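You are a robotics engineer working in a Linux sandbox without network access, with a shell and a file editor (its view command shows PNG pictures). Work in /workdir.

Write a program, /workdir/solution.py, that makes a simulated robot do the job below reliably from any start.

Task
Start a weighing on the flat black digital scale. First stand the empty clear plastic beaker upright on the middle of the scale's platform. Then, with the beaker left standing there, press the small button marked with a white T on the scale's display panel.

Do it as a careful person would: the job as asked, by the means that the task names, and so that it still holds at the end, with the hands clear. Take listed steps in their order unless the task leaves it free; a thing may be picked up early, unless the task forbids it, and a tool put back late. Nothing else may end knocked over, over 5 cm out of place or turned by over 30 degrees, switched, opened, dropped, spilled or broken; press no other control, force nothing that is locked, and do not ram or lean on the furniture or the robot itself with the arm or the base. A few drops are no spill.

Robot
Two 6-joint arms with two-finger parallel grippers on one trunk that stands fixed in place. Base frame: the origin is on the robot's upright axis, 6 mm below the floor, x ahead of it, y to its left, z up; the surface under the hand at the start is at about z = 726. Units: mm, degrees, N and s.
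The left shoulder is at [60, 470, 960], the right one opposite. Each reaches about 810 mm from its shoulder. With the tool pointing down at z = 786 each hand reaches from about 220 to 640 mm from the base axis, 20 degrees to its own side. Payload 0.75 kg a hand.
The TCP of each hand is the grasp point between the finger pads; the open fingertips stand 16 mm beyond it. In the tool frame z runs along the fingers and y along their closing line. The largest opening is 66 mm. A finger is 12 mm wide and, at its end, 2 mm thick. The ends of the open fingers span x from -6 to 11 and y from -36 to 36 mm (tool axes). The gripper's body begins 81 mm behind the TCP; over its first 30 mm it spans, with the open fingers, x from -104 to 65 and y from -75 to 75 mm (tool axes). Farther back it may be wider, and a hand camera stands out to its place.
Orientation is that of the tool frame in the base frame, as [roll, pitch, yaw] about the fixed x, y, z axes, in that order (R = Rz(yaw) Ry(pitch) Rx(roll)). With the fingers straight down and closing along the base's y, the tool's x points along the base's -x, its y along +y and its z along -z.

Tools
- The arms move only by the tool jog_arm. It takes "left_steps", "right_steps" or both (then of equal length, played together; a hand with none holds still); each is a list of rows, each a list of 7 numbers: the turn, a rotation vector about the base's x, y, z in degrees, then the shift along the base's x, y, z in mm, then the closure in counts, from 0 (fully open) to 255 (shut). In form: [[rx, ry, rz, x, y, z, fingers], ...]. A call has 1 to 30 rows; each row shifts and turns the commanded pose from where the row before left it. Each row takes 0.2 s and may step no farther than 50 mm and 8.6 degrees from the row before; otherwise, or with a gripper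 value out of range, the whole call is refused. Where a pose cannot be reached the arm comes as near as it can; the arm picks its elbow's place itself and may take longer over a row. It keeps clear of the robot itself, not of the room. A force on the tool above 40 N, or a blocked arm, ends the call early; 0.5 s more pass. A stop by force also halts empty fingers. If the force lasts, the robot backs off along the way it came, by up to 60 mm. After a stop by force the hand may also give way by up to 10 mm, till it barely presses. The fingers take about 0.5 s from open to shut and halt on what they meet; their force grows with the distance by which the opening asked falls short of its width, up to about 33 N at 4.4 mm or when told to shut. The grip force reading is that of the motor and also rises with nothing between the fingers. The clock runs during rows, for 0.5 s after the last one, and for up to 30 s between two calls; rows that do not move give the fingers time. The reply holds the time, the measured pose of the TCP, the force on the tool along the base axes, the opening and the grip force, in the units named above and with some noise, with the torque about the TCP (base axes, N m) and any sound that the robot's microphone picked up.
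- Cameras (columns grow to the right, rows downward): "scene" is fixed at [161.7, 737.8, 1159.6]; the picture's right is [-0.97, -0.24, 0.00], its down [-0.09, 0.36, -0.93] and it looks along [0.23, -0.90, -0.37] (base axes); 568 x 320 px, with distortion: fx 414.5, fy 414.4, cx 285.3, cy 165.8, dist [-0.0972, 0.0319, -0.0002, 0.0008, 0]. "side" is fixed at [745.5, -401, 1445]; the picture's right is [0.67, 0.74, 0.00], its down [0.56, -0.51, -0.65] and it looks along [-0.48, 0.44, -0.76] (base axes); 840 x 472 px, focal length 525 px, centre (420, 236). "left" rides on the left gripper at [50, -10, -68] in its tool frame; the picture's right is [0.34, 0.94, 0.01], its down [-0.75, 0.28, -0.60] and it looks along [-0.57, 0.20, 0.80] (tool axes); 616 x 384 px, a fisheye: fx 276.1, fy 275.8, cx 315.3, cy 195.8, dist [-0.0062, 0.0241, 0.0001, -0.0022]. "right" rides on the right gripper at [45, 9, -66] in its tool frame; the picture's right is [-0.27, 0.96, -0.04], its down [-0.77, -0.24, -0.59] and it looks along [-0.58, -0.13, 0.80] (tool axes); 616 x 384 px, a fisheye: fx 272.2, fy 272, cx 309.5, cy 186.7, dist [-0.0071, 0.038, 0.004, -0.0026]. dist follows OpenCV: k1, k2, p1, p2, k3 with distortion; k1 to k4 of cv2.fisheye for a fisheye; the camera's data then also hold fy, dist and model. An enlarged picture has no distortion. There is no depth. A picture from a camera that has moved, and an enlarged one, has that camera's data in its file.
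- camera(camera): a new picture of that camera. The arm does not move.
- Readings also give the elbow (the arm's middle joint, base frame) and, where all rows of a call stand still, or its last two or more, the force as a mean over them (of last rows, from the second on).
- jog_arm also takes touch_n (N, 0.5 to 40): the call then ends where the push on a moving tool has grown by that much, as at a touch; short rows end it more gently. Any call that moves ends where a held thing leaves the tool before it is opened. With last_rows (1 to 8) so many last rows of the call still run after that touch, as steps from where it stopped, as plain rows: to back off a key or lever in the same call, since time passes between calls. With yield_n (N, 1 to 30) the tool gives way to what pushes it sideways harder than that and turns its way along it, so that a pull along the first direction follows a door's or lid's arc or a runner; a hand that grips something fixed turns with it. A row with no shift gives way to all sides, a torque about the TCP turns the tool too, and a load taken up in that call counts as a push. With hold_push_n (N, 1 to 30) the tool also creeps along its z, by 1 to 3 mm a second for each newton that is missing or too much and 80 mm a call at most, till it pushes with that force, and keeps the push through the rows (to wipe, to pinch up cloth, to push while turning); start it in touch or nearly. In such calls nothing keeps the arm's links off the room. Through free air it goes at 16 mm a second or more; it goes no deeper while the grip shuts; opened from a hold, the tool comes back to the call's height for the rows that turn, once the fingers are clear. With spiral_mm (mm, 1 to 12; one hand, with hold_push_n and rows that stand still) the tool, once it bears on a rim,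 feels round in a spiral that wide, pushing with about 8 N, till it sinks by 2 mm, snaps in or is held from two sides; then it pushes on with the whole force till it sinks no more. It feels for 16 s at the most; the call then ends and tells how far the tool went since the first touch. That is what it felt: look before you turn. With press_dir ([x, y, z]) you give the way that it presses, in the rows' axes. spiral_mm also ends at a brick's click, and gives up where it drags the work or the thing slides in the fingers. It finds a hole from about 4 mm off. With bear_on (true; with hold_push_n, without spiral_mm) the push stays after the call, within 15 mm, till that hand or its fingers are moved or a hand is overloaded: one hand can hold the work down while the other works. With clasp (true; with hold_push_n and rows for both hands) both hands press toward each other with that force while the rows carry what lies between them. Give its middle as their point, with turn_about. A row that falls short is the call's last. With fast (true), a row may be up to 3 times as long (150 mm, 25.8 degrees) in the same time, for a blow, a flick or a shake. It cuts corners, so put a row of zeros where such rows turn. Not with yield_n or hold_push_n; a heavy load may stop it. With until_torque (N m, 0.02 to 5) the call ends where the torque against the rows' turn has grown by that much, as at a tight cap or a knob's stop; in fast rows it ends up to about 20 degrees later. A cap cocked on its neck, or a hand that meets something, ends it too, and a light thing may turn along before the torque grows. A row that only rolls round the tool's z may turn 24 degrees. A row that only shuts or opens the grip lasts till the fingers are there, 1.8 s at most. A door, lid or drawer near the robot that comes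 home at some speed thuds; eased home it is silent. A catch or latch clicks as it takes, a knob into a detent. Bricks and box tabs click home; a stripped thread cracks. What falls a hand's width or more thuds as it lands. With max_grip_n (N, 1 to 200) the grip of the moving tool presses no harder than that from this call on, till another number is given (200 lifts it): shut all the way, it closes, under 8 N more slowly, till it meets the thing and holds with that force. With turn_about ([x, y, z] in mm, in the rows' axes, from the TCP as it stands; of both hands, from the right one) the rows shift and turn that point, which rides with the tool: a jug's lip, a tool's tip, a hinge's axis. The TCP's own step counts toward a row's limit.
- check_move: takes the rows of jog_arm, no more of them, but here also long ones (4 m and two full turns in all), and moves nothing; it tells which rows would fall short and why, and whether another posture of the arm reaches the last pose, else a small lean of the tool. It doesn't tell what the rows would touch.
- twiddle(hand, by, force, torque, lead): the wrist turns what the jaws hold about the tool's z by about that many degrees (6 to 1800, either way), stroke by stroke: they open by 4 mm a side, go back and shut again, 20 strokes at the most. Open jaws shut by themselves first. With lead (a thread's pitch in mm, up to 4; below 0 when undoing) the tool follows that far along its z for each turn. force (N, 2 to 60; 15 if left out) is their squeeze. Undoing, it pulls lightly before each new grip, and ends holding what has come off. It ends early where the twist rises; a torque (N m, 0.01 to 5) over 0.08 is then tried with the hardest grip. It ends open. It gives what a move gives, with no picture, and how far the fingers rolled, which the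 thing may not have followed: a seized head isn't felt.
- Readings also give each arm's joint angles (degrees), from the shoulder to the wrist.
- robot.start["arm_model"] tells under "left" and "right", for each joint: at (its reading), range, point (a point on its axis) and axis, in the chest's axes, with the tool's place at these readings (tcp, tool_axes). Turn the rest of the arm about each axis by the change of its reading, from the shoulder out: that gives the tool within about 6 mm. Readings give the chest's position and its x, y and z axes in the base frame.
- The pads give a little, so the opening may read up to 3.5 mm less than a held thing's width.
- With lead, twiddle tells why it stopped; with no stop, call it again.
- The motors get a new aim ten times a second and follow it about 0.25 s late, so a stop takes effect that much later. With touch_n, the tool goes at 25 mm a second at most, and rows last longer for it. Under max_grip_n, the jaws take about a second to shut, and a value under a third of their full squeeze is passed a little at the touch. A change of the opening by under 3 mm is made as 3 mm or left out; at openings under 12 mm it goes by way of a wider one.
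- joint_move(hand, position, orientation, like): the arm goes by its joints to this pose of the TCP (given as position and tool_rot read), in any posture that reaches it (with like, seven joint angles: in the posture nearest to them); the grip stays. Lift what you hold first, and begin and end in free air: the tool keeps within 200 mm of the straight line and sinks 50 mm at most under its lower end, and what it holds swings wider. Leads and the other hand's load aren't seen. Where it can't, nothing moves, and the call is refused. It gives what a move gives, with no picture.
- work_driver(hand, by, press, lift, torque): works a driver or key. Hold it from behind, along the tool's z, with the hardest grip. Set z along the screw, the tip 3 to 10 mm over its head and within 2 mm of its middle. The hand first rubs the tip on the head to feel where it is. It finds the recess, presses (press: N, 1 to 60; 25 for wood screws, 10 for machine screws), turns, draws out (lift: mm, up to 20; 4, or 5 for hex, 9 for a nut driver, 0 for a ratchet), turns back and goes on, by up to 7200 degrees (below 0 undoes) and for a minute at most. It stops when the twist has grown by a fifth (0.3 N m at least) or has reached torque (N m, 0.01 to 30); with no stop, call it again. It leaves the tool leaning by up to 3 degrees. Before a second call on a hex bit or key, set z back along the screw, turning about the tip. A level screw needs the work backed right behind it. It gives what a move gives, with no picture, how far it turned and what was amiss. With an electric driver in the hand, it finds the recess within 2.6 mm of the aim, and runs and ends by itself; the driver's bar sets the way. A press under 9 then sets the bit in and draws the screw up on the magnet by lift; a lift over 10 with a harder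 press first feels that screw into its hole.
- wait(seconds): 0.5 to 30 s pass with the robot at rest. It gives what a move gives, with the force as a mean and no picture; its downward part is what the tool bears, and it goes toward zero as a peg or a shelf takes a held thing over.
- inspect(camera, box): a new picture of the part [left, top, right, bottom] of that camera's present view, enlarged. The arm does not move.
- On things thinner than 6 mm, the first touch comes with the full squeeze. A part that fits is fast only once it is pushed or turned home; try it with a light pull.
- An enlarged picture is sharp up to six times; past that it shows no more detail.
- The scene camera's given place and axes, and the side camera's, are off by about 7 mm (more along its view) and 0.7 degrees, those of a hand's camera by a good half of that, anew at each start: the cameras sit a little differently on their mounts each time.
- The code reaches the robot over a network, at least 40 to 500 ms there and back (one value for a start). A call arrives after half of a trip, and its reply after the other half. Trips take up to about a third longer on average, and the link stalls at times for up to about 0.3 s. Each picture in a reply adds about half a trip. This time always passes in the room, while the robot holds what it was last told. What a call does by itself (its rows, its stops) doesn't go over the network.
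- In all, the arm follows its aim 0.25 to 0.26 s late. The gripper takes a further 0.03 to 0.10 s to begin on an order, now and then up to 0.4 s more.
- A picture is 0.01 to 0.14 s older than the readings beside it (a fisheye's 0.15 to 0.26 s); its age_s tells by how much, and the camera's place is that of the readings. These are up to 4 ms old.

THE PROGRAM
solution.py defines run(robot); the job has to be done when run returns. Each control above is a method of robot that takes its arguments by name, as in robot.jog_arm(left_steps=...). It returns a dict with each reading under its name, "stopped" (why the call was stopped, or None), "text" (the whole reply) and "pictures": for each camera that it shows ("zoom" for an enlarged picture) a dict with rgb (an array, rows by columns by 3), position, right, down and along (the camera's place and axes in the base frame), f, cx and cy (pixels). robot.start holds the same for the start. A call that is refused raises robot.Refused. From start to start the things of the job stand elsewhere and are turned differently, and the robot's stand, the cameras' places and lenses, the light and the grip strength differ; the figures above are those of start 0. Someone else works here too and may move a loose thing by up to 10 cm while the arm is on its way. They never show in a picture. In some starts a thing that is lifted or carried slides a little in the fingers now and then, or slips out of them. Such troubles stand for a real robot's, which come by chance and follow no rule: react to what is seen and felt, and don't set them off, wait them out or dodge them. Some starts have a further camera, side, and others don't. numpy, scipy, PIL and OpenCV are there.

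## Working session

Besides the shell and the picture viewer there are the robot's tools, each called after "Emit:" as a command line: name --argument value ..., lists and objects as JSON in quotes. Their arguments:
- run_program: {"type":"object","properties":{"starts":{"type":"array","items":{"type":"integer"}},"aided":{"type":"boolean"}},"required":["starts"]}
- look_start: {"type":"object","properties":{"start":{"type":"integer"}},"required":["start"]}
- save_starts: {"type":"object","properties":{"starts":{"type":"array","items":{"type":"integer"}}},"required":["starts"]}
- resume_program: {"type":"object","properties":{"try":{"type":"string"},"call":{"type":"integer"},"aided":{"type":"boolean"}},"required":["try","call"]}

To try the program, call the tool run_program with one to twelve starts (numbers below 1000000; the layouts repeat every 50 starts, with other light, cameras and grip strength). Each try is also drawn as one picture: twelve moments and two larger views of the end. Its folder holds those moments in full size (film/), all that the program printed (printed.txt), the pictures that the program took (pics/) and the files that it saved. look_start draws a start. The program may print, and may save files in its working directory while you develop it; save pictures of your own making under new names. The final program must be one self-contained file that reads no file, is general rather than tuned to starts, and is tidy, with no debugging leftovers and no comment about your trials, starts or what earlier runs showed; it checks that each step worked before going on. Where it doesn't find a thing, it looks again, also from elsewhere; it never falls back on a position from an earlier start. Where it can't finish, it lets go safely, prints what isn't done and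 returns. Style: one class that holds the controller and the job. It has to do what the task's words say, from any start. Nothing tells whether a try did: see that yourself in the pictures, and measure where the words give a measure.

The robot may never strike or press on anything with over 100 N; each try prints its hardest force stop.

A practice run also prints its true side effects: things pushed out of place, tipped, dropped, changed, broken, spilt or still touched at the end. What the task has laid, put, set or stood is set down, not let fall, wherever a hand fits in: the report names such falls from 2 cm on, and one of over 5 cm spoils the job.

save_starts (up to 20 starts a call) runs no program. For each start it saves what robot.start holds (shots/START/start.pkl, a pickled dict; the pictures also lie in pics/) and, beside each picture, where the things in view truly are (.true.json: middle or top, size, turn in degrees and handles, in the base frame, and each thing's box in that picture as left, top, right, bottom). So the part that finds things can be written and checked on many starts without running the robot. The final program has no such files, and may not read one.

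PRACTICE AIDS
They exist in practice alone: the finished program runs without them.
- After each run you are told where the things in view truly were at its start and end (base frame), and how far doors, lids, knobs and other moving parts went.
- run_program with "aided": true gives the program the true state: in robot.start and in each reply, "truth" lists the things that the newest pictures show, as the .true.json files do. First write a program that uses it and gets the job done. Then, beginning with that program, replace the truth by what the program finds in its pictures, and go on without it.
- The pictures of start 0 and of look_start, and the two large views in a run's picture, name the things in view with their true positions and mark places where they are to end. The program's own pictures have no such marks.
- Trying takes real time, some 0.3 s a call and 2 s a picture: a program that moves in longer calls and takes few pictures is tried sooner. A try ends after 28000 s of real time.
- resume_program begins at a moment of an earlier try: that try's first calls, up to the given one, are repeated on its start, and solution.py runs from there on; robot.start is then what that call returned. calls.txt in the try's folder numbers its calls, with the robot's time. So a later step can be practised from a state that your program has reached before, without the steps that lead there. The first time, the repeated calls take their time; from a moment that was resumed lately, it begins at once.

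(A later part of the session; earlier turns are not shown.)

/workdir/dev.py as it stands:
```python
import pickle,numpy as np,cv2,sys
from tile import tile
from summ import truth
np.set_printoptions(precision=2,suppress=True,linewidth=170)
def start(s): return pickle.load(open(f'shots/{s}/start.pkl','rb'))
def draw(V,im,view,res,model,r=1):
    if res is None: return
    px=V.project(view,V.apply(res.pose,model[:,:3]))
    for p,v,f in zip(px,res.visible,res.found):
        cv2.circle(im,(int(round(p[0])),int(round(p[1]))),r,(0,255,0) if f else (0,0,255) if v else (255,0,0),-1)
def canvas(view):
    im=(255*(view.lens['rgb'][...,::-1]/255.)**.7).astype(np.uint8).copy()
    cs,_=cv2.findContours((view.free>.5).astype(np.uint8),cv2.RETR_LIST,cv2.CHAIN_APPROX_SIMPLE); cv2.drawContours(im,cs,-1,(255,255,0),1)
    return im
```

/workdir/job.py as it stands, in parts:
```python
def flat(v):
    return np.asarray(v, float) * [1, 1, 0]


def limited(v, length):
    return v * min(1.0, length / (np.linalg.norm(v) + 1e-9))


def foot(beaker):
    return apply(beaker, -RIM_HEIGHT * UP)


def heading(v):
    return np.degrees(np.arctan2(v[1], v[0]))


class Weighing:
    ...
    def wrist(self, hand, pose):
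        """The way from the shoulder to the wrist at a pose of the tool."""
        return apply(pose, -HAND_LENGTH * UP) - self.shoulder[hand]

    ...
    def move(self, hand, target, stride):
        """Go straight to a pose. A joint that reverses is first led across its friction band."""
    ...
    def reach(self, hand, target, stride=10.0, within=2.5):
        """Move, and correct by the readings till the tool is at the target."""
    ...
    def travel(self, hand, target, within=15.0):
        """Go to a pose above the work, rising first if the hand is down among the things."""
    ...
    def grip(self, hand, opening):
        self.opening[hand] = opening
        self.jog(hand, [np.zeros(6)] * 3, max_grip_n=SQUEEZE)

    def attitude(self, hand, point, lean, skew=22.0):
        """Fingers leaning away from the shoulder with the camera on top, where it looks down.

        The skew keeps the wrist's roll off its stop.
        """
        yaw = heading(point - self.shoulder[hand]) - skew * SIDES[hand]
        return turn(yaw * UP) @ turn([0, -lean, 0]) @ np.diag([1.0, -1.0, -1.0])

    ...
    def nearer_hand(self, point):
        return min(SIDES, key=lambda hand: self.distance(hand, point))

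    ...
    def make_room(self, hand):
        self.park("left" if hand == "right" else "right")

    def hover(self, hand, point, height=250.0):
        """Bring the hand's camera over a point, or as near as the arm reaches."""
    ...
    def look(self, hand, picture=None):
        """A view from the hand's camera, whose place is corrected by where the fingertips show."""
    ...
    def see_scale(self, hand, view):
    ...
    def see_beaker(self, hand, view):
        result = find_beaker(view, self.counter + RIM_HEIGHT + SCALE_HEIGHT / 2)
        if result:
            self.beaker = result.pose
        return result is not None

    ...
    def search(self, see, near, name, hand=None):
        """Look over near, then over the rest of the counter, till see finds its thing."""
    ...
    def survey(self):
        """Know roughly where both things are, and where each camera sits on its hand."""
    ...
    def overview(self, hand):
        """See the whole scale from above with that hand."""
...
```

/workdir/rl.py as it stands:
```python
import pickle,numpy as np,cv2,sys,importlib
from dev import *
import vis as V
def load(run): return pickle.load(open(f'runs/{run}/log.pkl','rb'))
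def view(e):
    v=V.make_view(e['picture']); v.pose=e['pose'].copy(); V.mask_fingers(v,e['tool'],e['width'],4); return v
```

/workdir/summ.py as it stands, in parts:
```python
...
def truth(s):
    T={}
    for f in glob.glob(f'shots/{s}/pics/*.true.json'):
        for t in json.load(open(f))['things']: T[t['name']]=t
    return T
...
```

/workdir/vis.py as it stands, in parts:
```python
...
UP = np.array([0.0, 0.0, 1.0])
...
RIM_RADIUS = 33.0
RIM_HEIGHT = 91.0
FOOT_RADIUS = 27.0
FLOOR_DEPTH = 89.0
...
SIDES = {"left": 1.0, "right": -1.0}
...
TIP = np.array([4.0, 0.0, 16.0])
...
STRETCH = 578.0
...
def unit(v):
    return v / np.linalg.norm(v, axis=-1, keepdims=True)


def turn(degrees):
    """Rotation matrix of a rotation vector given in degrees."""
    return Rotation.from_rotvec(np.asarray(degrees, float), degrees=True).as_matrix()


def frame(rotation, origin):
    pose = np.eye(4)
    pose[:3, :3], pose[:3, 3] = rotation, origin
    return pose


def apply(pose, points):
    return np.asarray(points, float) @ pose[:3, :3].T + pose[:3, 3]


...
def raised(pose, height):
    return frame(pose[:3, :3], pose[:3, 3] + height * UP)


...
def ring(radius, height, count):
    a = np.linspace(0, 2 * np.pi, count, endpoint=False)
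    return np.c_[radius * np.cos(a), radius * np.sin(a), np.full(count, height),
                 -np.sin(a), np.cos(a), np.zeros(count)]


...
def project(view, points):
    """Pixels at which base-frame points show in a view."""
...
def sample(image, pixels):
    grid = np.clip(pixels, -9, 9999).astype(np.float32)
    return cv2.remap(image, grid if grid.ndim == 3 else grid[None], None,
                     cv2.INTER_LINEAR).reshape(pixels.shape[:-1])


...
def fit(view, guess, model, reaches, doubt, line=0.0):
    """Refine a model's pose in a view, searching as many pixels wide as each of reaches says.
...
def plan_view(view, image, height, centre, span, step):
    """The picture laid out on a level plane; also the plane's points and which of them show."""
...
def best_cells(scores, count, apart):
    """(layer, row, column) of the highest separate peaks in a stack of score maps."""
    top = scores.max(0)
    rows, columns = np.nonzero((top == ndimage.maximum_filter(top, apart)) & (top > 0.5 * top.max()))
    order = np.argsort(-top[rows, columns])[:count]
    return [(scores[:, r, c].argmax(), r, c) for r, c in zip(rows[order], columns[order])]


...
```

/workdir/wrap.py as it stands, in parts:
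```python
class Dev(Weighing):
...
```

Emit:
run_program --starts '[52,54,55,56,57,60,64,71]' --aided true

```text
start 52: the program ran to its end; ended at 47 s after 23 calls; force stops 0; side effects: none; picture: runs/011_start52/film.png
truly, at the start (base frame, mm): plastic beaker middle [445.0, 125.0, 765.0], turned 158.0 degrees; kitchen scale pan top [490.0, -150.0, 737.0], turned -89.0 degrees; kitchen scale tare button middle [387.0, -207.0, 738.0], slid to -0.0 (shut 0.0, open 2.0); kitchen scale middle [472.0, -150.0, 728.0], turned -89.0 degrees; sponge middle [513.0, -584.0, 733.0]; first-aid box lid middle [702.0, -557.0, 724.0], turned -82.0 degrees; digital thermometer middle [482.0, -680.0, 724.0], turned -93.0 degrees; plaster pack middle [643.0, 257.0, 725.0], turned -97.0 degrees; tablet strip middle [654.0, 255.0, 733.0], turned -97.0 degrees
truly, at the end (base frame, mm): plastic beaker middle [507.0, 110.0, 765.0], turned 160.0 degrees; kitchen scale pan top [490.0, -150.0, 737.0], turned -89.0 degrees; kitchen scale tare button middle [387.0, -207.0, 738.0], slid to -0.0 (shut 0.0, open 2.0); kitchen scale middle [472.0, -150.0, 728.0], turned -89.0 degrees; antiseptic bottle middle [672.0, 399.0, 735.0], turned -3.0 degrees; plaster pack middle [643.0, 257.0, 725.0], turned -97.0 degrees; bottle cap middle [674.0, 442.0, 734.0], turned -3.0 degrees; tablet strip middle [654.0, 255.0, 733.0], turned -97.0 degrees; tablet strip middle [647.0, 516.0, 722.0], turned 1.0 degrees; short tablet strip middle [695.0, 455.0, 738.0], turned 86.0 degrees; cut tablet strip middle [706.0, 426.0, 725.0], turned -93.0 degrees; tube cap middle [724.0, 223.0, 730.0], turned 3.0 degrees; first-aid box middle [753.0, 393.0, 756.0], turned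 -93.0 degrees; tape spool middle [708.0, 536.0, 732.0], turned -93.0 degrees; ointment tube middle [722.0, 262.0, 725.0], turned 3.0 degrees
truly, parts that move: kitchen scale tare button slides from 0 (shut) to 2 (open) mm: -0 at the start, -0 to -0 on the way, -0 at the end; thermometer button slides from 0 (shut) to 1 (open) mm: -0 at the start, -0 to -0 on the way, -0 at the end
push toward 230
| B [507, 110, 765] 0 719 P [490, -150, 737]
| B [507, 110, 765] 0 719 P [490, -150, 737]
| B [507, 110, 765] 0 719 P [490, -150, 737]
| B [507, 110, 765] 0 719 P [490, -150, 737]

start 54: the program ran to its end; ended at 53 s after 27 calls; force stops 0; side effects: none; picture: runs/011_start54/film.png
truly, at the start (base frame, mm): plastic beaker middle [461.0, 260.0, 769.0], turned -92.0 degrees; kitchen scale pan top [542.0, 0.0, 741.0], turned -100.0 degrees; kitchen scale tare button middle [431.0, -37.0, 742.0], slid to -0.0 (shut 0.0, open 2.0); kitchen scale middle [525.0, 3.0, 732.0], turned -100.0 degrees; plaster pack middle [613.0, 411.0, 729.0], turned -105.0 degrees; tablet strip middle [623.0, 407.0, 737.0], turned -105.0 degrees; tube cap middle [695.0, 395.0, 734.0], turned 13.0 degrees; ointment tube middle [686.0, 434.0, 729.0], turned 13.0 degrees; antiseptic bottle middle [612.0, 559.0, 739.0], turned 7.0 degrees
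truly, at the end (base frame, mm): plastic beaker middle [488.0, 195.0, 769.0], turned -93.0 degrees; kitchen scale pan top [542.0, 0.0, 741.0], turned -100.0 degrees; kitchen scale tare button middle [431.0, -37.0, 742.0], slid to -0.0 (shut 0.0, open 2.0); kitchen scale middle [525.0, 3.0, 732.0], turned -100.0 degrees; plaster pack middle [613.0, 411.0, 729.0], turned -105.0 degrees; tablet strip middle [623.0, 407.0, 737.0], turned -105.0 degrees; antiseptic bottle middle [612.0, 559.0, 739.0], turned 7.0 degrees; tube cap middle [695.0, 395.0, 734.0], turned 13.0 degrees; ointment tube middle [686.0, 434.0, 729.0], turned 13.0 degrees; bottle cap middle [607.0, 602.0, 738.0], turned 7.0 degrees; short tablet strip middle [625.0, 618.0, 742.0], turned 97.0 degrees; cut tablet strip middle [641.0, 592.0, 729.0], turned -83.0 degrees; crepe bandage middle [736.0, 449.0, 745.0]; first-aid box middle [693.0, 568.0, 760.0], turned -83.0 degrees; tablet strip middle [566.0, 670.0, 726.0], turned 11.0 degrees
truly, parts that move: kitchen scale tare button slides from 0 (shut) to 2 (open) mm: -0 at the start, -0 to -0 on the way, -0 at the end; thermometer button slides from 0 (shut) to 1 (open) mm: -0 at the start, -0 to -0 on the way, -0 at the end
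push toward 280
| B [488, 195, 769] 0 723 P [542, 0, 741]
| B [488, 195, 769] 0 723 P [542, 0, 741]
| B [488, 195, 769] 0 723 P [542, 0, 741]
| B [488, 195, 769] 0 723 P [542, 0, 741]

start 55: the program ran to its end; ended at 47 s after 23 calls; force stops 0; side effects: beaker tipped; picture: runs/011_start55/film.png
truly, at the start (base frame, mm): plastic beaker middle [394.0, 112.0, 763.0], turned 161.0 degrees; kitchen scale pan top [459.0, -115.0, 735.0], turned -94.0 degrees; kitchen scale tare button middle [351.0, -163.0, 736.0], slid to -0.0 (shut 0.0, open 2.0); kitchen scale middle [441.0, -114.0, 726.0], turned -94.0 degrees; sponge middle [440.0, -562.0, 731.0]; first-aid box lid middle [655.0, -518.0, 721.0], turned -75.0 degrees; plaster pack middle [530.0, 310.0, 722.0], turned -95.0 degrees; tablet strip middle [540.0, 308.0, 730.0], turned -95.0 degrees; thermometer button middle [513.0, -657.0, 727.0], slid to -0.0 (shut 0.0, open 1.0); digital thermometer middle [460.0, -656.0, 721.0], turned -91.0 degrees; tube cap middle [659.0, 257.0, 727.0], turned 5.0 degrees; ointment tube middle [656.0, 296.0, 722.0], turned 5.0 degrees
truly, at the end (base frame, mm): plastic beaker middle [375.0, 50.0, 748.0], turned 107.0 degrees; kitchen scale pan top [459.0, -115.0, 735.0], turned -94.0 degrees; kitchen scale tare button middle [351.0, -163.0, 736.0], slid to -0.0 (shut 0.0, open 2.0); kitchen scale middle [441.0, -114.0, 726.0], turned -94.0 degrees; tablet strip middle [540.0, 308.0, 730.0], turned -95.0 degrees; plaster pack middle [530.0, 310.0, 722.0], turned -95.0 degrees; antiseptic bottle middle [599.0, 431.0, 732.0], turned 0.0 degrees; bottle cap middle [599.0, 474.0, 732.0], turned 0.0 degrees; short tablet strip middle [620.0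, 488.0, 735.0], turned 89.0 degrees; tablet strip middle [568.0, 547.0, 719.0], turned 3.0 degrees; cut tablet strip middle [631.0, 459.0, 722.0], turned -90.0 degrees; first-aid box middle [681.0, 429.0, 754.0], turned -90.0 degrees; ointment tube middle [656.0, 296.0, 722.0], turned 5.0 degrees; tube cap middle [659.0, 257.0, 727.0], turned 5.0 degrees; tape spool middle [628.0, 569.0, 730.0], turned -91.0 degrees; antiseptic bottle middle [711.0, 463.0, 735.0], turned -90.0 degrees
truly, parts that move: kitchen scale tare button slides from 0 (shut) to 2 (open) mm: -0 at the start, -0 to -0 on the way, -0 at the end; thermometer button slides from 0 (shut) to 1 (open) mm: -0 at the start, -0 to -0 on the way, -0 at the end
push toward 230
| B [375, 50, 748] 86 699 P [459, -115, 735]
| B [375, 50, 748] 86 699 P [459, -115, 735]
| B [375, 50, 748] 86 699 P [459, -115, 735]
| B [375, 50, 748] 86 699 P [459, -115, 735]

start 56: the program ran to its end; ended at 48 s after 23 calls; force stops 0; side effects: none; picture: runs/011_start56/film.png
truly, at the start (base frame, mm): plastic beaker middle [436.0, 178.0, 757.0], turned -150.0 degrees; kitchen scale pan top [492.0, -59.0, 729.0], turned -91.0 degrees; kitchen scale tare button middle [386.0, -112.0, 730.0], slid to -0.0 (shut 0.0, open 2.0); kitchen scale middle [474.0, -59.0, 720.0], turned -91.0 degrees; plaster pack middle [597.0, 340.0, 717.0], turned -85.0 degrees
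truly, at the end (base frame, mm): plastic beaker middle [482.0, 120.0, 757.0], turned -147.0 degrees; kitchen scale pan top [492.0, -59.0, 729.0], turned -91.0 degrees; kitchen scale tare button middle [386.0, -112.0, 730.0], slid to -0.0 (shut 0.0, open 2.0); kitchen scale middle [474.0, -59.0, 720.0], turned -91.0 degrees; tablet strip middle [607.0, 340.0, 725.0], turned -85.0 degrees; plaster pack middle [597.0, 340.0, 717.0], turned -85.0 degrees; antiseptic bottle middle [595.0, 498.0, 727.0], turned 6.0 degrees; bottle cap middle [591.0, 541.0, 727.0], turned 6.0 degrees; short tablet strip middle [610.0, 557.0, 730.0], turned 95.0 degrees; ointment tube middle [665.0, 370.0, 717.0], turned 11.0 degrees; medicine spoon middle [651.0, 450.0, 718.0], turned -83.0 degrees; tube cap middle [673.0, 331.0, 722.0], turned 11.0 degrees; tablet strip middle [553.0, 610.0, 714.0], turned 9.0 degrees; first-aid box middle [677.0, 505.0, 748.0], turned -85.0 degrees; crepe bandage middle [716.0, 384.0, 733.0]; antiseptic bottle middle [704.0, 541.0, 730.0], turned -84.0 degrees
truly, parts that move: kitchen scale tare button slides from 0 (shut) to 2 (open) mm: -0 at the start, -0 to -0 on the way, -0 at the end; thermometer button slides from 0 (shut) to 1 (open) mm: -0 at the start, -0 to -0 on the way, -0 at the end
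push toward 120
| B [482, 120, 757] 0 711 P [492, -59, 729]
| B [482, 120, 757] 0 711 P [492, -59, 729]
| B [482, 120, 757] 0 711 P [492, -59, 729]
| B [482, 120, 757] 0 711 P [492, -59, 729]

start 57: the program ran to its end; ended at 47 s after 25 calls; force stops 0; side effects: none; picture: runs/011_start57/film.png
truly, at the start (base frame, mm): plastic beaker middle [383.0, 80.0, 761.0], turned -93.0 degrees; kitchen scale pan top [469.0, -107.0, 733.0], turned -88.0 degrees; kitchen scale tare button middle [367.0, -165.0, 734.0], slid to -0.0 (shut 0.0, open 2.0); sponge middle [461.0, -466.0, 729.0]; kitchen scale middle [451.0, -108.0, 724.0], turned -88.0 degrees; plaster pack middle [566.0, 285.0, 720.0], turned -77.0 degrees; tablet strip middle [577.0, 287.0, 728.0], turned -76.0 degrees; tube cap middle [660.0, 280.0, 726.0], turned 8.0 degrees
truly, at the end (base frame, mm): plastic beaker middle [411.0, 17.0, 761.0], turned -79.0 degrees; kitchen scale pan top [469.0, -107.0, 733.0], turned -88.0 degrees; kitchen scale tare button middle [367.0, -165.0, 734.0], slid to -0.0 (shut 0.0, open 2.0); kitchen scale middle [451.0, -108.0, 724.0], turned -88.0 degrees; tablet strip middle [577.0, 287.0, 728.0], turned -76.0 degrees; antiseptic bottle middle [593.0, 451.0, 730.0], turned 2.0 degrees; plaster pack middle [566.0, 285.0, 720.0], turned -77.0 degrees; bottle cap middle [591.0, 494.0, 730.0], turned 2.0 degrees; short tablet strip middle [611.0, 509.0, 734.0], turned 91.0 degrees; tablet strip middle [558.0, 566.0, 717.0], turned 6.0 degrees; cut tablet strip middle [624.0, 481.0, 720.0], turned -88.0 degrees; ointment tube middle [655.0, 319.0, 721.0], turned 8.0 degrees; first-aid box middle [675.0, 453.0, 752.0], turned -88.0 degrees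; tube cap middle [660.0, 280.0, 726.0], turned 8.0 degrees; crepe bandage middle [706.0, 330.0, 736.0]; antiseptic bottle middle [704.0, 488.0, 733.0], turned -87.0 degrees
truly, parts that move: kitchen scale tare button slides from 0 (shut) to 2 (open) mm: -0 at the start, -0 to -0 on the way, -0 at the end; thermometer button slides from 0 (shut) to 1 (open) mm: -0 at the start, -0 to -0 on the way, -0 at the end
push toward 290
| B [411, 17, 761] 0 715 P [469, -107, 733]
| B [411, 17, 761] 0 715 P [469, -107, 733]
| B [411, 17, 761] 0 715 P [469, -107, 733]
| B [411, 17, 761] 0 715 P [469, -107, 733]

start 60: the program ran to its end; ended at 49 s after 23 calls; force stops 0; side effects: beaker tipped; picture: runs/011_start60/film.png
truly, at the start (base frame, mm): plastic beaker middle [403.0, 24.0, 764.0], turned 110.0 degrees; kitchen scale pan top [483.0, -108.0, 736.0], turned -81.0 degrees; kitchen scale tare button middle [388.0, -178.0, 737.0], slid to -0.0 (shut 0.0, open 2.0); kitchen scale middle [465.0, -110.0, 727.0], turned -81.0 degrees; sponge middle [467.0, -522.0, 732.0]; plaster pack middle [571.0, 298.0, 724.0], turned -76.0 degrees; first-aid box lid middle [712.0, -491.0, 723.0], turned -88.0 degrees; tablet strip middle [582.0, 300.0, 732.0], turned -76.0 degrees
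truly, at the end (base frame, mm): plastic beaker middle [475.0, 18.0, 749.0], turned 136.0 degrees; kitchen scale pan top [483.0, -108.0, 736.0], turned -81.0 degrees; kitchen scale tare button middle [388.0, -178.0, 737.0], slid to -0.0 (shut 0.0, open 2.0); kitchen scale middle [465.0, -110.0, 727.0], turned -81.0 degrees; tablet strip middle [582.0, 300.0, 732.0], turned -76.0 degrees; plaster pack middle [571.0, 298.0, 724.0], turned -76.0 degrees; antiseptic bottle middle [595.0, 451.0, 734.0], turned 3.0 degrees; bottle cap middle [593.0, 494.0, 734.0], turned 3.0 degrees; short tablet strip middle [612.0, 509.0, 737.0], turned 92.0 degrees; tablet strip middle [557.0, 566.0, 721.0], turned 7.0 degrees; cut tablet strip middle [626.0, 482.0, 724.0], turned -87.0 degrees; tube cap middle [666.0, 282.0, 729.0], turned 9.0 degrees; ointment tube middle [660.0, 321.0, 724.0], turned 9.0 degrees; first-aid box middle [677.0, 455.0, 755.0], turned -87.0 degrees; crepe bandage middle [711.0, 333.0, 740.0]; antiseptic bottle middle [705.0, 490.0, 736.0], turned -86.0 degrees
truly, parts that move: kitchen scale tare button slides from 0 (shut) to 2 (open) mm: -0 at the start, -0 to -0 on the way, -0 at the end; thermometer button slides from 0 (shut) to 1 (open) mm: -0 at the start, -0 to -0 on the way, -0 at the end
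push toward 40
| B [475, 18, 749] 86 705 P [483, -108, 736]
| B [475, 18, 749] 86 705 P [483, -108, 736]
| B [475, 18, 749] 86 705 P [483, -108, 736]
| B [475, 18, 749] 86 705 P [483, -108, 736]

start 64: the program ran to its end; ended at 52 s after 24 calls; force stops 0; side effects: beaker tipped; picture: runs/011_start64/film.png
truly, at the start (base frame, mm): plastic beaker middle [446.0, 227.0, 776.0], turned 127.0 degrees; kitchen scale pan top [489.0, -71.0, 747.0], turned -97.0 degrees; kitchen scale tare button middle [379.0, -114.0, 749.0], slid to -0.0 (shut 0.0, open 2.0); kitchen scale middle [471.0, -69.0, 738.0], turned -97.0 degrees; plaster pack middle [585.0, 319.0, 735.0], turned -78.0 degrees; tablet strip middle [595.0, 320.0, 743.0], turned -78.0 degrees; sponge middle [497.0, -403.0, 744.0]
truly, at the end (base frame, mm): plastic beaker middle [403.0, 200.0, 760.0], turned 114.0 degrees; kitchen scale pan top [489.0, -71.0, 747.0], turned -97.0 degrees; kitchen scale tare button middle [379.0, -114.0, 749.0], slid to -0.0 (shut 0.0, open 2.0); tablet strip middle [595.0, 320.0, 743.0], turned -78.0 degrees; kitchen scale middle [471.0, -69.0, 738.0], turned -97.0 degrees; plaster pack middle [585.0, 319.0, 735.0], turned -78.0 degrees; antiseptic bottle middle [608.0, 482.0, 745.0], turned 2.0 degrees; short tablet strip middle [626.0, 540.0, 748.0], turned 92.0 degrees; ointment tube middle [670.0, 350.0, 735.0], turned 8.0 degrees; cut tablet strip middle [639.0, 512.0, 735.0], turned -88.0 degrees; tablet strip middle [572.0, 597.0, 732.0], turned 6.0 degrees; tube cap middle [676.0, 311.0, 740.0], turned 8.0 degrees; first-aid box middle [690.0, 484.0, 766.0], turned -88.0 degrees; crepe bandage middle [722.0, 361.0, 751.0];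 tape spool middle [631.0, 621.0, 742.0], turned -88.0 degrees; antiseptic bottle middle [719.0, 519.0, 748.0], turned -87.0 degrees
truly, parts that move: kitchen scale tare button slides from 0 (shut) to 2 (open) mm: -0 at the start, -0 to -0 on the way, -0 at the end; thermometer button slides from 0 (shut) to 1 (open) mm: -0 at the start, -0 to -0 on the way, -0 at the end
push toward 200
| B [403, 200, 760] 86 723 P [489, -71, 747]
| B [403, 200, 760] 86 723 P [489, -71, 747]
| B [403, 200, 760] 86 723 P [489, -71, 747]
| B [403, 200, 760] 86 723 P [489, -71, 747]

start 71: the program ran to its end; ended at 52 s after 26 calls; force stops 0; side effects: none; picture: runs/011_start71/film.png
truly, at the start (base frame, mm): plastic beaker middle [391.0, 111.0, 770.0], turned 117.0 degrees; kitchen scale pan top [464.0, -105.0, 741.0], turned -84.0 degrees; kitchen scale tare button middle [366.0, -171.0, 743.0], slid to -0.0 (shut 0.0, open 2.0); kitchen scale middle [446.0, -107.0, 732.0], turned -84.0 degrees; sponge middle [515.0, -526.0, 738.0]; tablet strip middle [571.0, 279.0, 737.0], turned -124.0 degrees; plaster pack middle [563.0, 286.0, 729.0], turned -124.0 degrees; tube cap middle [629.0, 306.0, 734.0], turned 13.0 degrees; ointment tube middle [620.0, 345.0, 729.0], turned 13.0 degrees; digital thermometer middle [552.0, -625.0, 728.0], turned -83.0 degrees; first-aid box lid middle [748.0, -461.0, 728.0], turned -26.0 degrees; crepe bandage middle [670.0, 361.0, 745.0]
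truly, at the end (base frame, mm): plastic beaker middle [334.0, 182.0, 770.0], turned 118.0 degrees; kitchen scale pan top [464.0, -105.0, 741.0], turned -84.0 degrees; kitchen scale tare button middle [366.0, -171.0, 743.0], slid to -0.0 (shut 0.0, open 2.0); kitchen scale middle [446.0, -107.0, 732.0], turned -84.0 degrees; antiseptic bottle middle [546.0, 470.0, 739.0], turned 7.0 degrees; bottle cap middle [540.0, 513.0, 739.0], turned 7.0 degrees; tablet strip middle [571.0, 279.0, 737.0], turned -124.0 degrees; plaster pack middle [563.0, 286.0, 729.0], turned -124.0 degrees; short tablet strip middle [559.0, 529.0, 742.0], turned 97.0 degrees; cut tablet strip middle [574.0, 503.0, 729.0], turned -83.0 degrees; ointment tube middle [620.0, 345.0, 729.0], turned 13.0 degrees; first-aid box middle [627.0, 480.0, 760.0], turned -83.0 degrees; tablet strip middle [500.0, 581.0, 726.0], turned 11.0 degrees; tube cap middle [629.0, 306.0, 734.0], turned 13.0 degrees; crepe bandage middle [670.0, 361.0, 745.0]; antiseptic bottle middle [653.0, 517.0, 742.0], turned -82.0 degrees
truly, parts that move: kitchen scale tare button slides from 0 (shut) to 2 (open) mm: -0 at the start, -0 to -0 on the way, -0 at the end; thermometer button slides from 0 (shut) to 1 (open) mm: -0 at the start, -0 to -0 on the way, -0 at the end
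push toward 220
| B [334, 182, 770] 0 723 P [464, -105, 741]
| B [334, 182, 770] 0 723 P [464, -105, 741]
| B [334, 182, 770] 0 723 P [464, -105, 741]
| B [334, 182, 770] 0 723 P [464, -105, 741]
```

```bash
cd /workdir && cat > t4.py <<'E'
from rl import *
ims=[]
for r in ('011_start55','011_start60','011_start64'):
    row=[]
    for e in load(r)[-4:]:
        v=view(e); c=np.array(e['truth']['plastic beaker']['centre']); p=V.project(v,c)
        d=np.linalg.norm(c-v.pose[:3,3]); h=int(85*275/d)
        im=cv2.getRectSubPix(canvas(v),(2*h,2*h),(float(p[0]),float(p[1]))); row.append(cv2.resize(im,(280,280),interpolation=cv2.INTER_CUBIC))
    ims.append(np.hstack(row))
cv2.imwrite('/tmp/o.png',np.vstack(ims))
E
python3 t4.py
```

```text
(no output)
```

View /tmp/o.png

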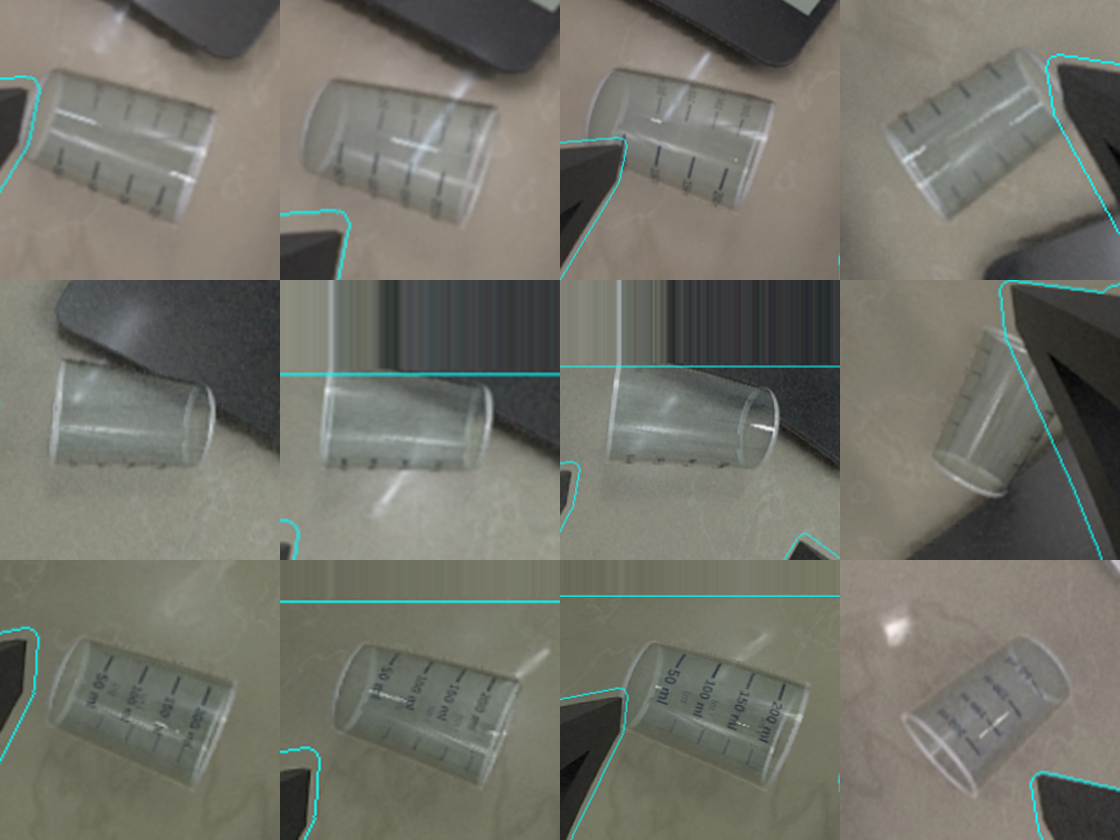

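```bash
cd /workdir && cat > ly.py <<'E'
from vis import *
def ridges(level, shown):
    gy, gx = np.gradient(cv2.GaussianBlur(level, (0, 0), 1.5))
    (gxy, gxx), gyy = np.gradient(gx), np.gradient(gy, axis=0)
    soft = (ndimage.binary_erosion(shown, iterations=3) & (gxx + gyy < 0)) / np.sqrt(
        gxx ** 2 + 2 * gxy ** 2 + gyy ** 2 + 0.5 * (gx ** 2 + gy ** 2) + 0.006 ** 2)
    return [-g * soft for g in (gxx, gxy, gyy)]
RINGS=np.array([ring(RIM_RADIUS,0.0,40),ring(FOOT_RADIUS,-FLOOR_DEPTH,40)])
def score(view,maps,rotation,middles,step=1):
    offsets=(RINGS[:,::step,:3]+RIM_HEIGHT/2*UP)@rotation.T
    pixels=project(view,middles.reshape(-1,1,1,3)+offsets)
    y,x=np.moveaxis(unit(np.roll(pixels,1,2)-np.roll(pixels,-1,2)+1e-9).reshape(len(pixels),-1,2)*[1,-1],-1,0)
    pixels=pixels.reshape(len(pixels),-1,2)
    s=sum(sample(m,pixels)*w for m,w in zip(maps,(x*x-.4,2*x*y,y*y-.4))).reshape(len(pixels),2,-1).mean(2)
    return np.sqrt(np.maximum(s,0).prod(1)).reshape(middles.shape[:-1])
def cands(view,height):
    maps=ridges(np.log(view.blue+10),view.free>0)
    blur=[cv2.GaussianBlur(m,(0,0),1.5) for m in maps]
    _,points,_=plan_view(view,view.blue,height,view.pose[:2,3],150,4.0)
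    turns=[turn(yaw*UP)@turn([0,86,0]) for yaw in range(0,360,8)]
    scores=np.array([score(view,blur,r,points,2) for r in turns])
    out=[]
    for k,r,c in best_cells(scores,4,3):
        for rot in (turns[k],turn(180*UP)@turns[k]):
            g=frame(rot,points[r,c]+RIM_HEIGHT/2*rot[:,2])
            f=fit(view,g,np.vstack(RINGS),(6,4,3,2),(5,5,10,20,20,10),line=2.6)
            f.coarse=scores[k,r,c]; f.mid=apply(f.pose,-RIM_HEIGHT/2*UP)
            f.score=float(score(view,maps,f.pose[:3,:3],f.mid)); out.append(f)
    return sorted(out,key=lambda f:-f.score)
E
cat > t5.py <<'E'
from rl import *
import ly,time
from multiprocessing import Pool
cv2.setNumThreads(1)
def one(a):
    r,i=a; e=load(r)[i]; v=view(e); c=np.array(e['truth']['plastic beaker']['centre'])
    t=time.time(); cs=ly.cands(v,e['counter']+31); t=time.time()-t
    if not cs: return f'{r} {i} none'
    f=cs[0]; rev=[g for g in cs if g.pose[:3,2]@f.pose[:3,2]<-.5 and np.linalg.norm(g.mid-f.mid)<40]
    a=f.pose[:3,2]
    return f"{r[-2:]} {i} tilt{e['truth']['plastic beaker']['tilt']} off{np.abs(c-v.pose[:3,3])[:2].max():.0f} err {(f.mid-c).round()} yaw {np.degrees(np.arctan2(a[1],a[0])):.0f} el {np.degrees(np.arcsin(a[2])):.0f} co {f.coarse:.2f} sc {f.score:.2f} m {f.match:.2f} s {f.seen:.2f} | rev "+(f"{rev[0].score:.2f} m {rev[0].match:.2f}" if rev else '')+f' t{t:.1f}'
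jobs=[(r,i) for r in ('011_start55','011_start60','011_start64') for i in (-4,-3,-2,-1)]+[('010_start50',i) for i in range(8,17)]+[(r,-4) for r in ('011_start52','011_start54','011_start56','011_start57')]
with Pool(4) as p: print('\n'.join(p.map(one,jobs)))
E
nproc; python3 t5.py
```

```text
2
55 -4 tilt86 off43 err [10. 12. 15.] yaw -169 el 5 co 0.13 sc 0.25 m 0.61 s 0.53 | rev 0.22 m 0.46 t3.6
55 -3 tilt86 off99 err [ 2. 11.  9.] yaw 13 el 3 co 0.15 sc 0.30 m 0.55 s 0.55 | rev 0.28 m 0.54 t3.3
55 -2 tilt86 off48 err [12.  3.  1.] yaw -167 el 7 co 0.13 sc 0.21 m 0.51 s 0.42 | rev 0.13 m 0.49 t3.7
55 -1 tilt86 off10 err [4. 0. 6.] yaw -170 el 5 co 0.13 sc 0.22 m 0.56 s 0.44 | rev 0.12 m 0.44 t2.9
60 -4 tilt86 off87 err [ 5.  2. -3.] yaw 33 el 3 co 0.12 sc 0.39 m 0.80 s 0.80 | rev 0.37 m 0.80 t3.8
60 -3 tilt86 off143 err [ 6.  6. -1.] yaw 37 el 4 co 0.16 sc 0.30 m 0.69 s 0.62 | rev 0.22 m 0.57 t3.3
60 -2 tilt86 off94 err [ 6.  1. -1.] yaw 35 el 4 co 0.21 sc 0.38 m 0.83 s 0.72 | rev 0.20 m 0.49 t3.6
60 -1 tilt86 off15 err [-44. -86. -13.] yaw -143 el 9 co 0.10 sc 0.17 m 0.36 s 0.36 | rev 0.05 m 0.21 t2.9
64 -4 tilt86 off36 err [-2.  4.  3.] yaw -161 el 2 co 0.22 sc 0.37 m 0.84 s 0.84 | rev 0.28 m 0.69 t3.1
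64 -3 tilt86 off93 err [-5.  1. -1.] yaw -158 el 2 co 0.16 sc 0.32 m 0.82 s 0.82 | rev 0.32 m 0.79 t3.6
64 -2 tilt86 off40 err [-7. -1. -1.] yaw -161 el 2 co 0.11 sc 0.38 m 0.86 s 0.78 | rev 0.27 m 0.73 t3.6
64 -1 tilt86 off80 err [ 6. -8. -1.] yaw -156 el 4 co 0.18 sc 0.41 m 0.90 s 0.90 | rev 0.23 m 0.65 t3.7
50 8 tilt86 off98 err [ 6.  0. -2.] yaw -100 el 3 co 0.17 sc 0.49 m 0.89 s 0.89 | rev 0.27 m 0.56 t3.7
50 9 tilt86 off72 err [-1.  1. -5.] yaw -100 el 5 co 0.18 sc 0.43 m 0.74 s 0.74 | rev 0.24 m 0.51 t3.9
50 10 tilt86 off114 err [-2.  0. -5.] yaw -100 el 4 co 0.20 sc 0.39 m 0.68 s 0.68 | rev 0.16 m 0.45 t3.8
50 11 tilt86 off153 err [-4.  1. -4.] yaw -100 el 4 co 0.15 sc 0.41 m 0.61 s 0.61 | rev 0.13 m 0.33 t3.8
50 12 tilt86 off151 err [-161.  133.   -5.] yaw 168 el 4 co 0.11 sc 0.14 m 0.01 s 0.01 | rev 0.04 m 0.00 t3.7
50 13 tilt86 off40 err [ 6. -1. -5.] yaw -100 el 3 co 0.17 sc 0.37 m 0.60 s 0.60 | rev 0.26 m 0.54 t4.0
50 14 tilt86 off149 err [-2.  3. -5.] yaw -99 el 4 co 0.09 sc 0.19 m 0.61 s 0.34 | rev 0.18 m 0.72 t3.7
50 15 tilt86 off65 err [ 1. -3. -2.] yaw -100 el 5 co 0.12 sc 0.24 m 0.95 s 0.46 | rev 0.17 m 0.91 t3.6
50 16 tilt86 off141 err [ 3.  4. -5.] yaw -100 el 3 co 0.14 sc 0.32 m 0.51 s 0.51 | rev 0.27 m 0.51 t3.8
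52 -4 tilt0 off89 err [-103.   43.  -11.] yaw 0 el 4 co 0.08 sc 0.10 m 0.00 s 0.00 | rev 0.04 m 0.00 t3.5
54 -4 tilt0 off27 err [-16.  -7. -24.] yaw 63 el 4 co 0.10 sc 0.17 m 0.35 s 0.35 | rev 0.16 m 0.35 t3.6
56 -4 tilt0 off147 err [-122.  241.  -19.] yaw 73 el 4 co 0.09 sc 0.13 m 0.06 s 0.06 | rev 0.11 m 0.10 t3.4
57 -4 tilt0 off26 err [ 24. -96. -12.] yaw 9 el 4 co 0.11 sc 0.13 m 0.06 s 0.06 | rev 0.13 m 0.06 t2.0
```

```bash
cd /workdir && cat > knock.py <<'E'


def begin(j):
    for hand in SIDES:
        view = j.look(hand, j.robot.start["pictures"].get(hand)); j.see_scale(hand, view)
        if j.beaker is None: j.see_beaker(hand, view)
    j.survey()
    j.overview('right'); j.overview('left')

def knock(j, psi):
    d=np.array([np.cos(np.radians(psi)),np.sin(np.radians(psi)),0])
    for _ in range(3):
        hand=j.nearer_hand(foot(j.beaker))
        j.search(j.see_beaker, foot(j.beaker), 'b', hand)
        rim=j.beaker[:3,3].copy(); R=j.attitude(hand,rim,35)
        P=lambda p: frame(R,p-R@TIP)
        j.travel(hand,P(rim+60*UP),5); j.reach(hand,P(rim+15*UP),10,5)
        if j.see_beaker(hand,j.look(hand)) and np.linalg.norm(j.beaker[:3,3]-rim)<20: break
    rim=j.beaker[:3,3].copy()
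    j.grip(hand,0.0)
    j.reach(hand,P(rim-14*UP),10,4); j.move(hand,P(rim-15*UP+50*d),6); j.move(hand,P(rim-20*UP+75*d),6); j.move(hand,P(rim+60*UP+120*d),20)
    j.robot.wait(seconds=3)
    return hand,rim+70*d
E
sed -n '2,$p' ly.py | sed 's/(5,5,10,20,20,10)/(3,3,10,20,20,1.5)/' > ly_in.py
cat > e5.py <<'E'


def hook(j):
    mouth=unit(flat(j.beaker[:3,2])); pivot=foot(j.beaker)-FOOT_RADIUS*UP
    top=j.beaker[:3,3]+RIM_RADIUS*UP
    hand=j.nearer_hand(top+60*mouth)
    out=unit(flat(top-j.shoulder[hand]))
    mid=heading(out)-135*SIDES[hand]; yaw=mid+(heading(mouth)-mid+90)%180-90
    arc=[top+35*mouth-8*UP]+[pivot+turn(a*np.cross(mouth,UP))@(top-pivot) for a in range(-5,66,10)]
    for t in np.arange(0,2,0.1):
        lean=limited(t*out-mouth,1.0)*35
        R=turn(np.cross(lean,UP))@turn(yaw*UP)@np.diag([1.,-1,-1])
        poses=[frame(R,p+12*mouth-R@(TIP-30*UP)) for p in arc]
        if max(np.linalg.norm(j.wrist(hand,p)) for p in poses)<STRETCH+10: break
    j.make_room(hand); j.travel(hand,raised(poses[0],110),8); j.grip(hand,0.0)
    j.reach(hand,poses[0],10,4); j.tag='hook'; j.look(hand)
    for p in poses[1:]: j.move(hand,p,4.0)
    j.look(hand)
    j.move(hand,raised(poses[-1],70),10.0)
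    j.beaker=frame(np.eye(3),pivot-FOOT_RADIUS*mouth+RIM_HEIGHT*UP)
    return f'{hand} fwd {-lean@mouth:.0f} side {np.cross(lean,mouth)[2]:.0f}'

def run(robot):
    import pickle
    j=Dev(robot)
    try:
        begin(j)
        first=round(robot.start['left_position'][0]*10)%40
        for psi in (100,160,20,220,330,280):
            psi+=first-20
            hand,p=knock(j,psi); j.tag='lying'
            hand=j.nearer_hand(p)
            for z in (250,150):
                j.hover(hand,p,z); cs=cands(j.look(hand),j.counter+31); p=cs[0].mid
            d=np.array([np.cos(np.radians(psi)),np.sin(np.radians(psi)),0])
            f=[c for c in cs if c.pose[:3,2]@d>0][0]; j.beaker=f.pose
            s=f"psi {psi} yaw {heading(f.pose[:3,2])%360:.0f} top {f is cs[0]} {f.score:.2f} {j.truth['plastic beaker']['centre']} t{j.truth['plastic beaker']['tilt']}"
            if j.truth['plastic beaker']['tilt']<40:
                print(s,'not lying'); j.beaker=frame(np.eye(3),p); continue
            s+=' '+hook(j)
            print(s,'->',j.truth['plastic beaker']['centre'],j.truth['plastic beaker']['tilt'])
            if j.truth['plastic beaker']['tilt']>30: break
    finally: pickle.dump(j.log,open('log.pkl','wb'))
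E
cat vis.py job.py wrap.py knock.py ly_in.py e5.py > solution.py && python3 -c "import solution"
```

```text
(no output)
```

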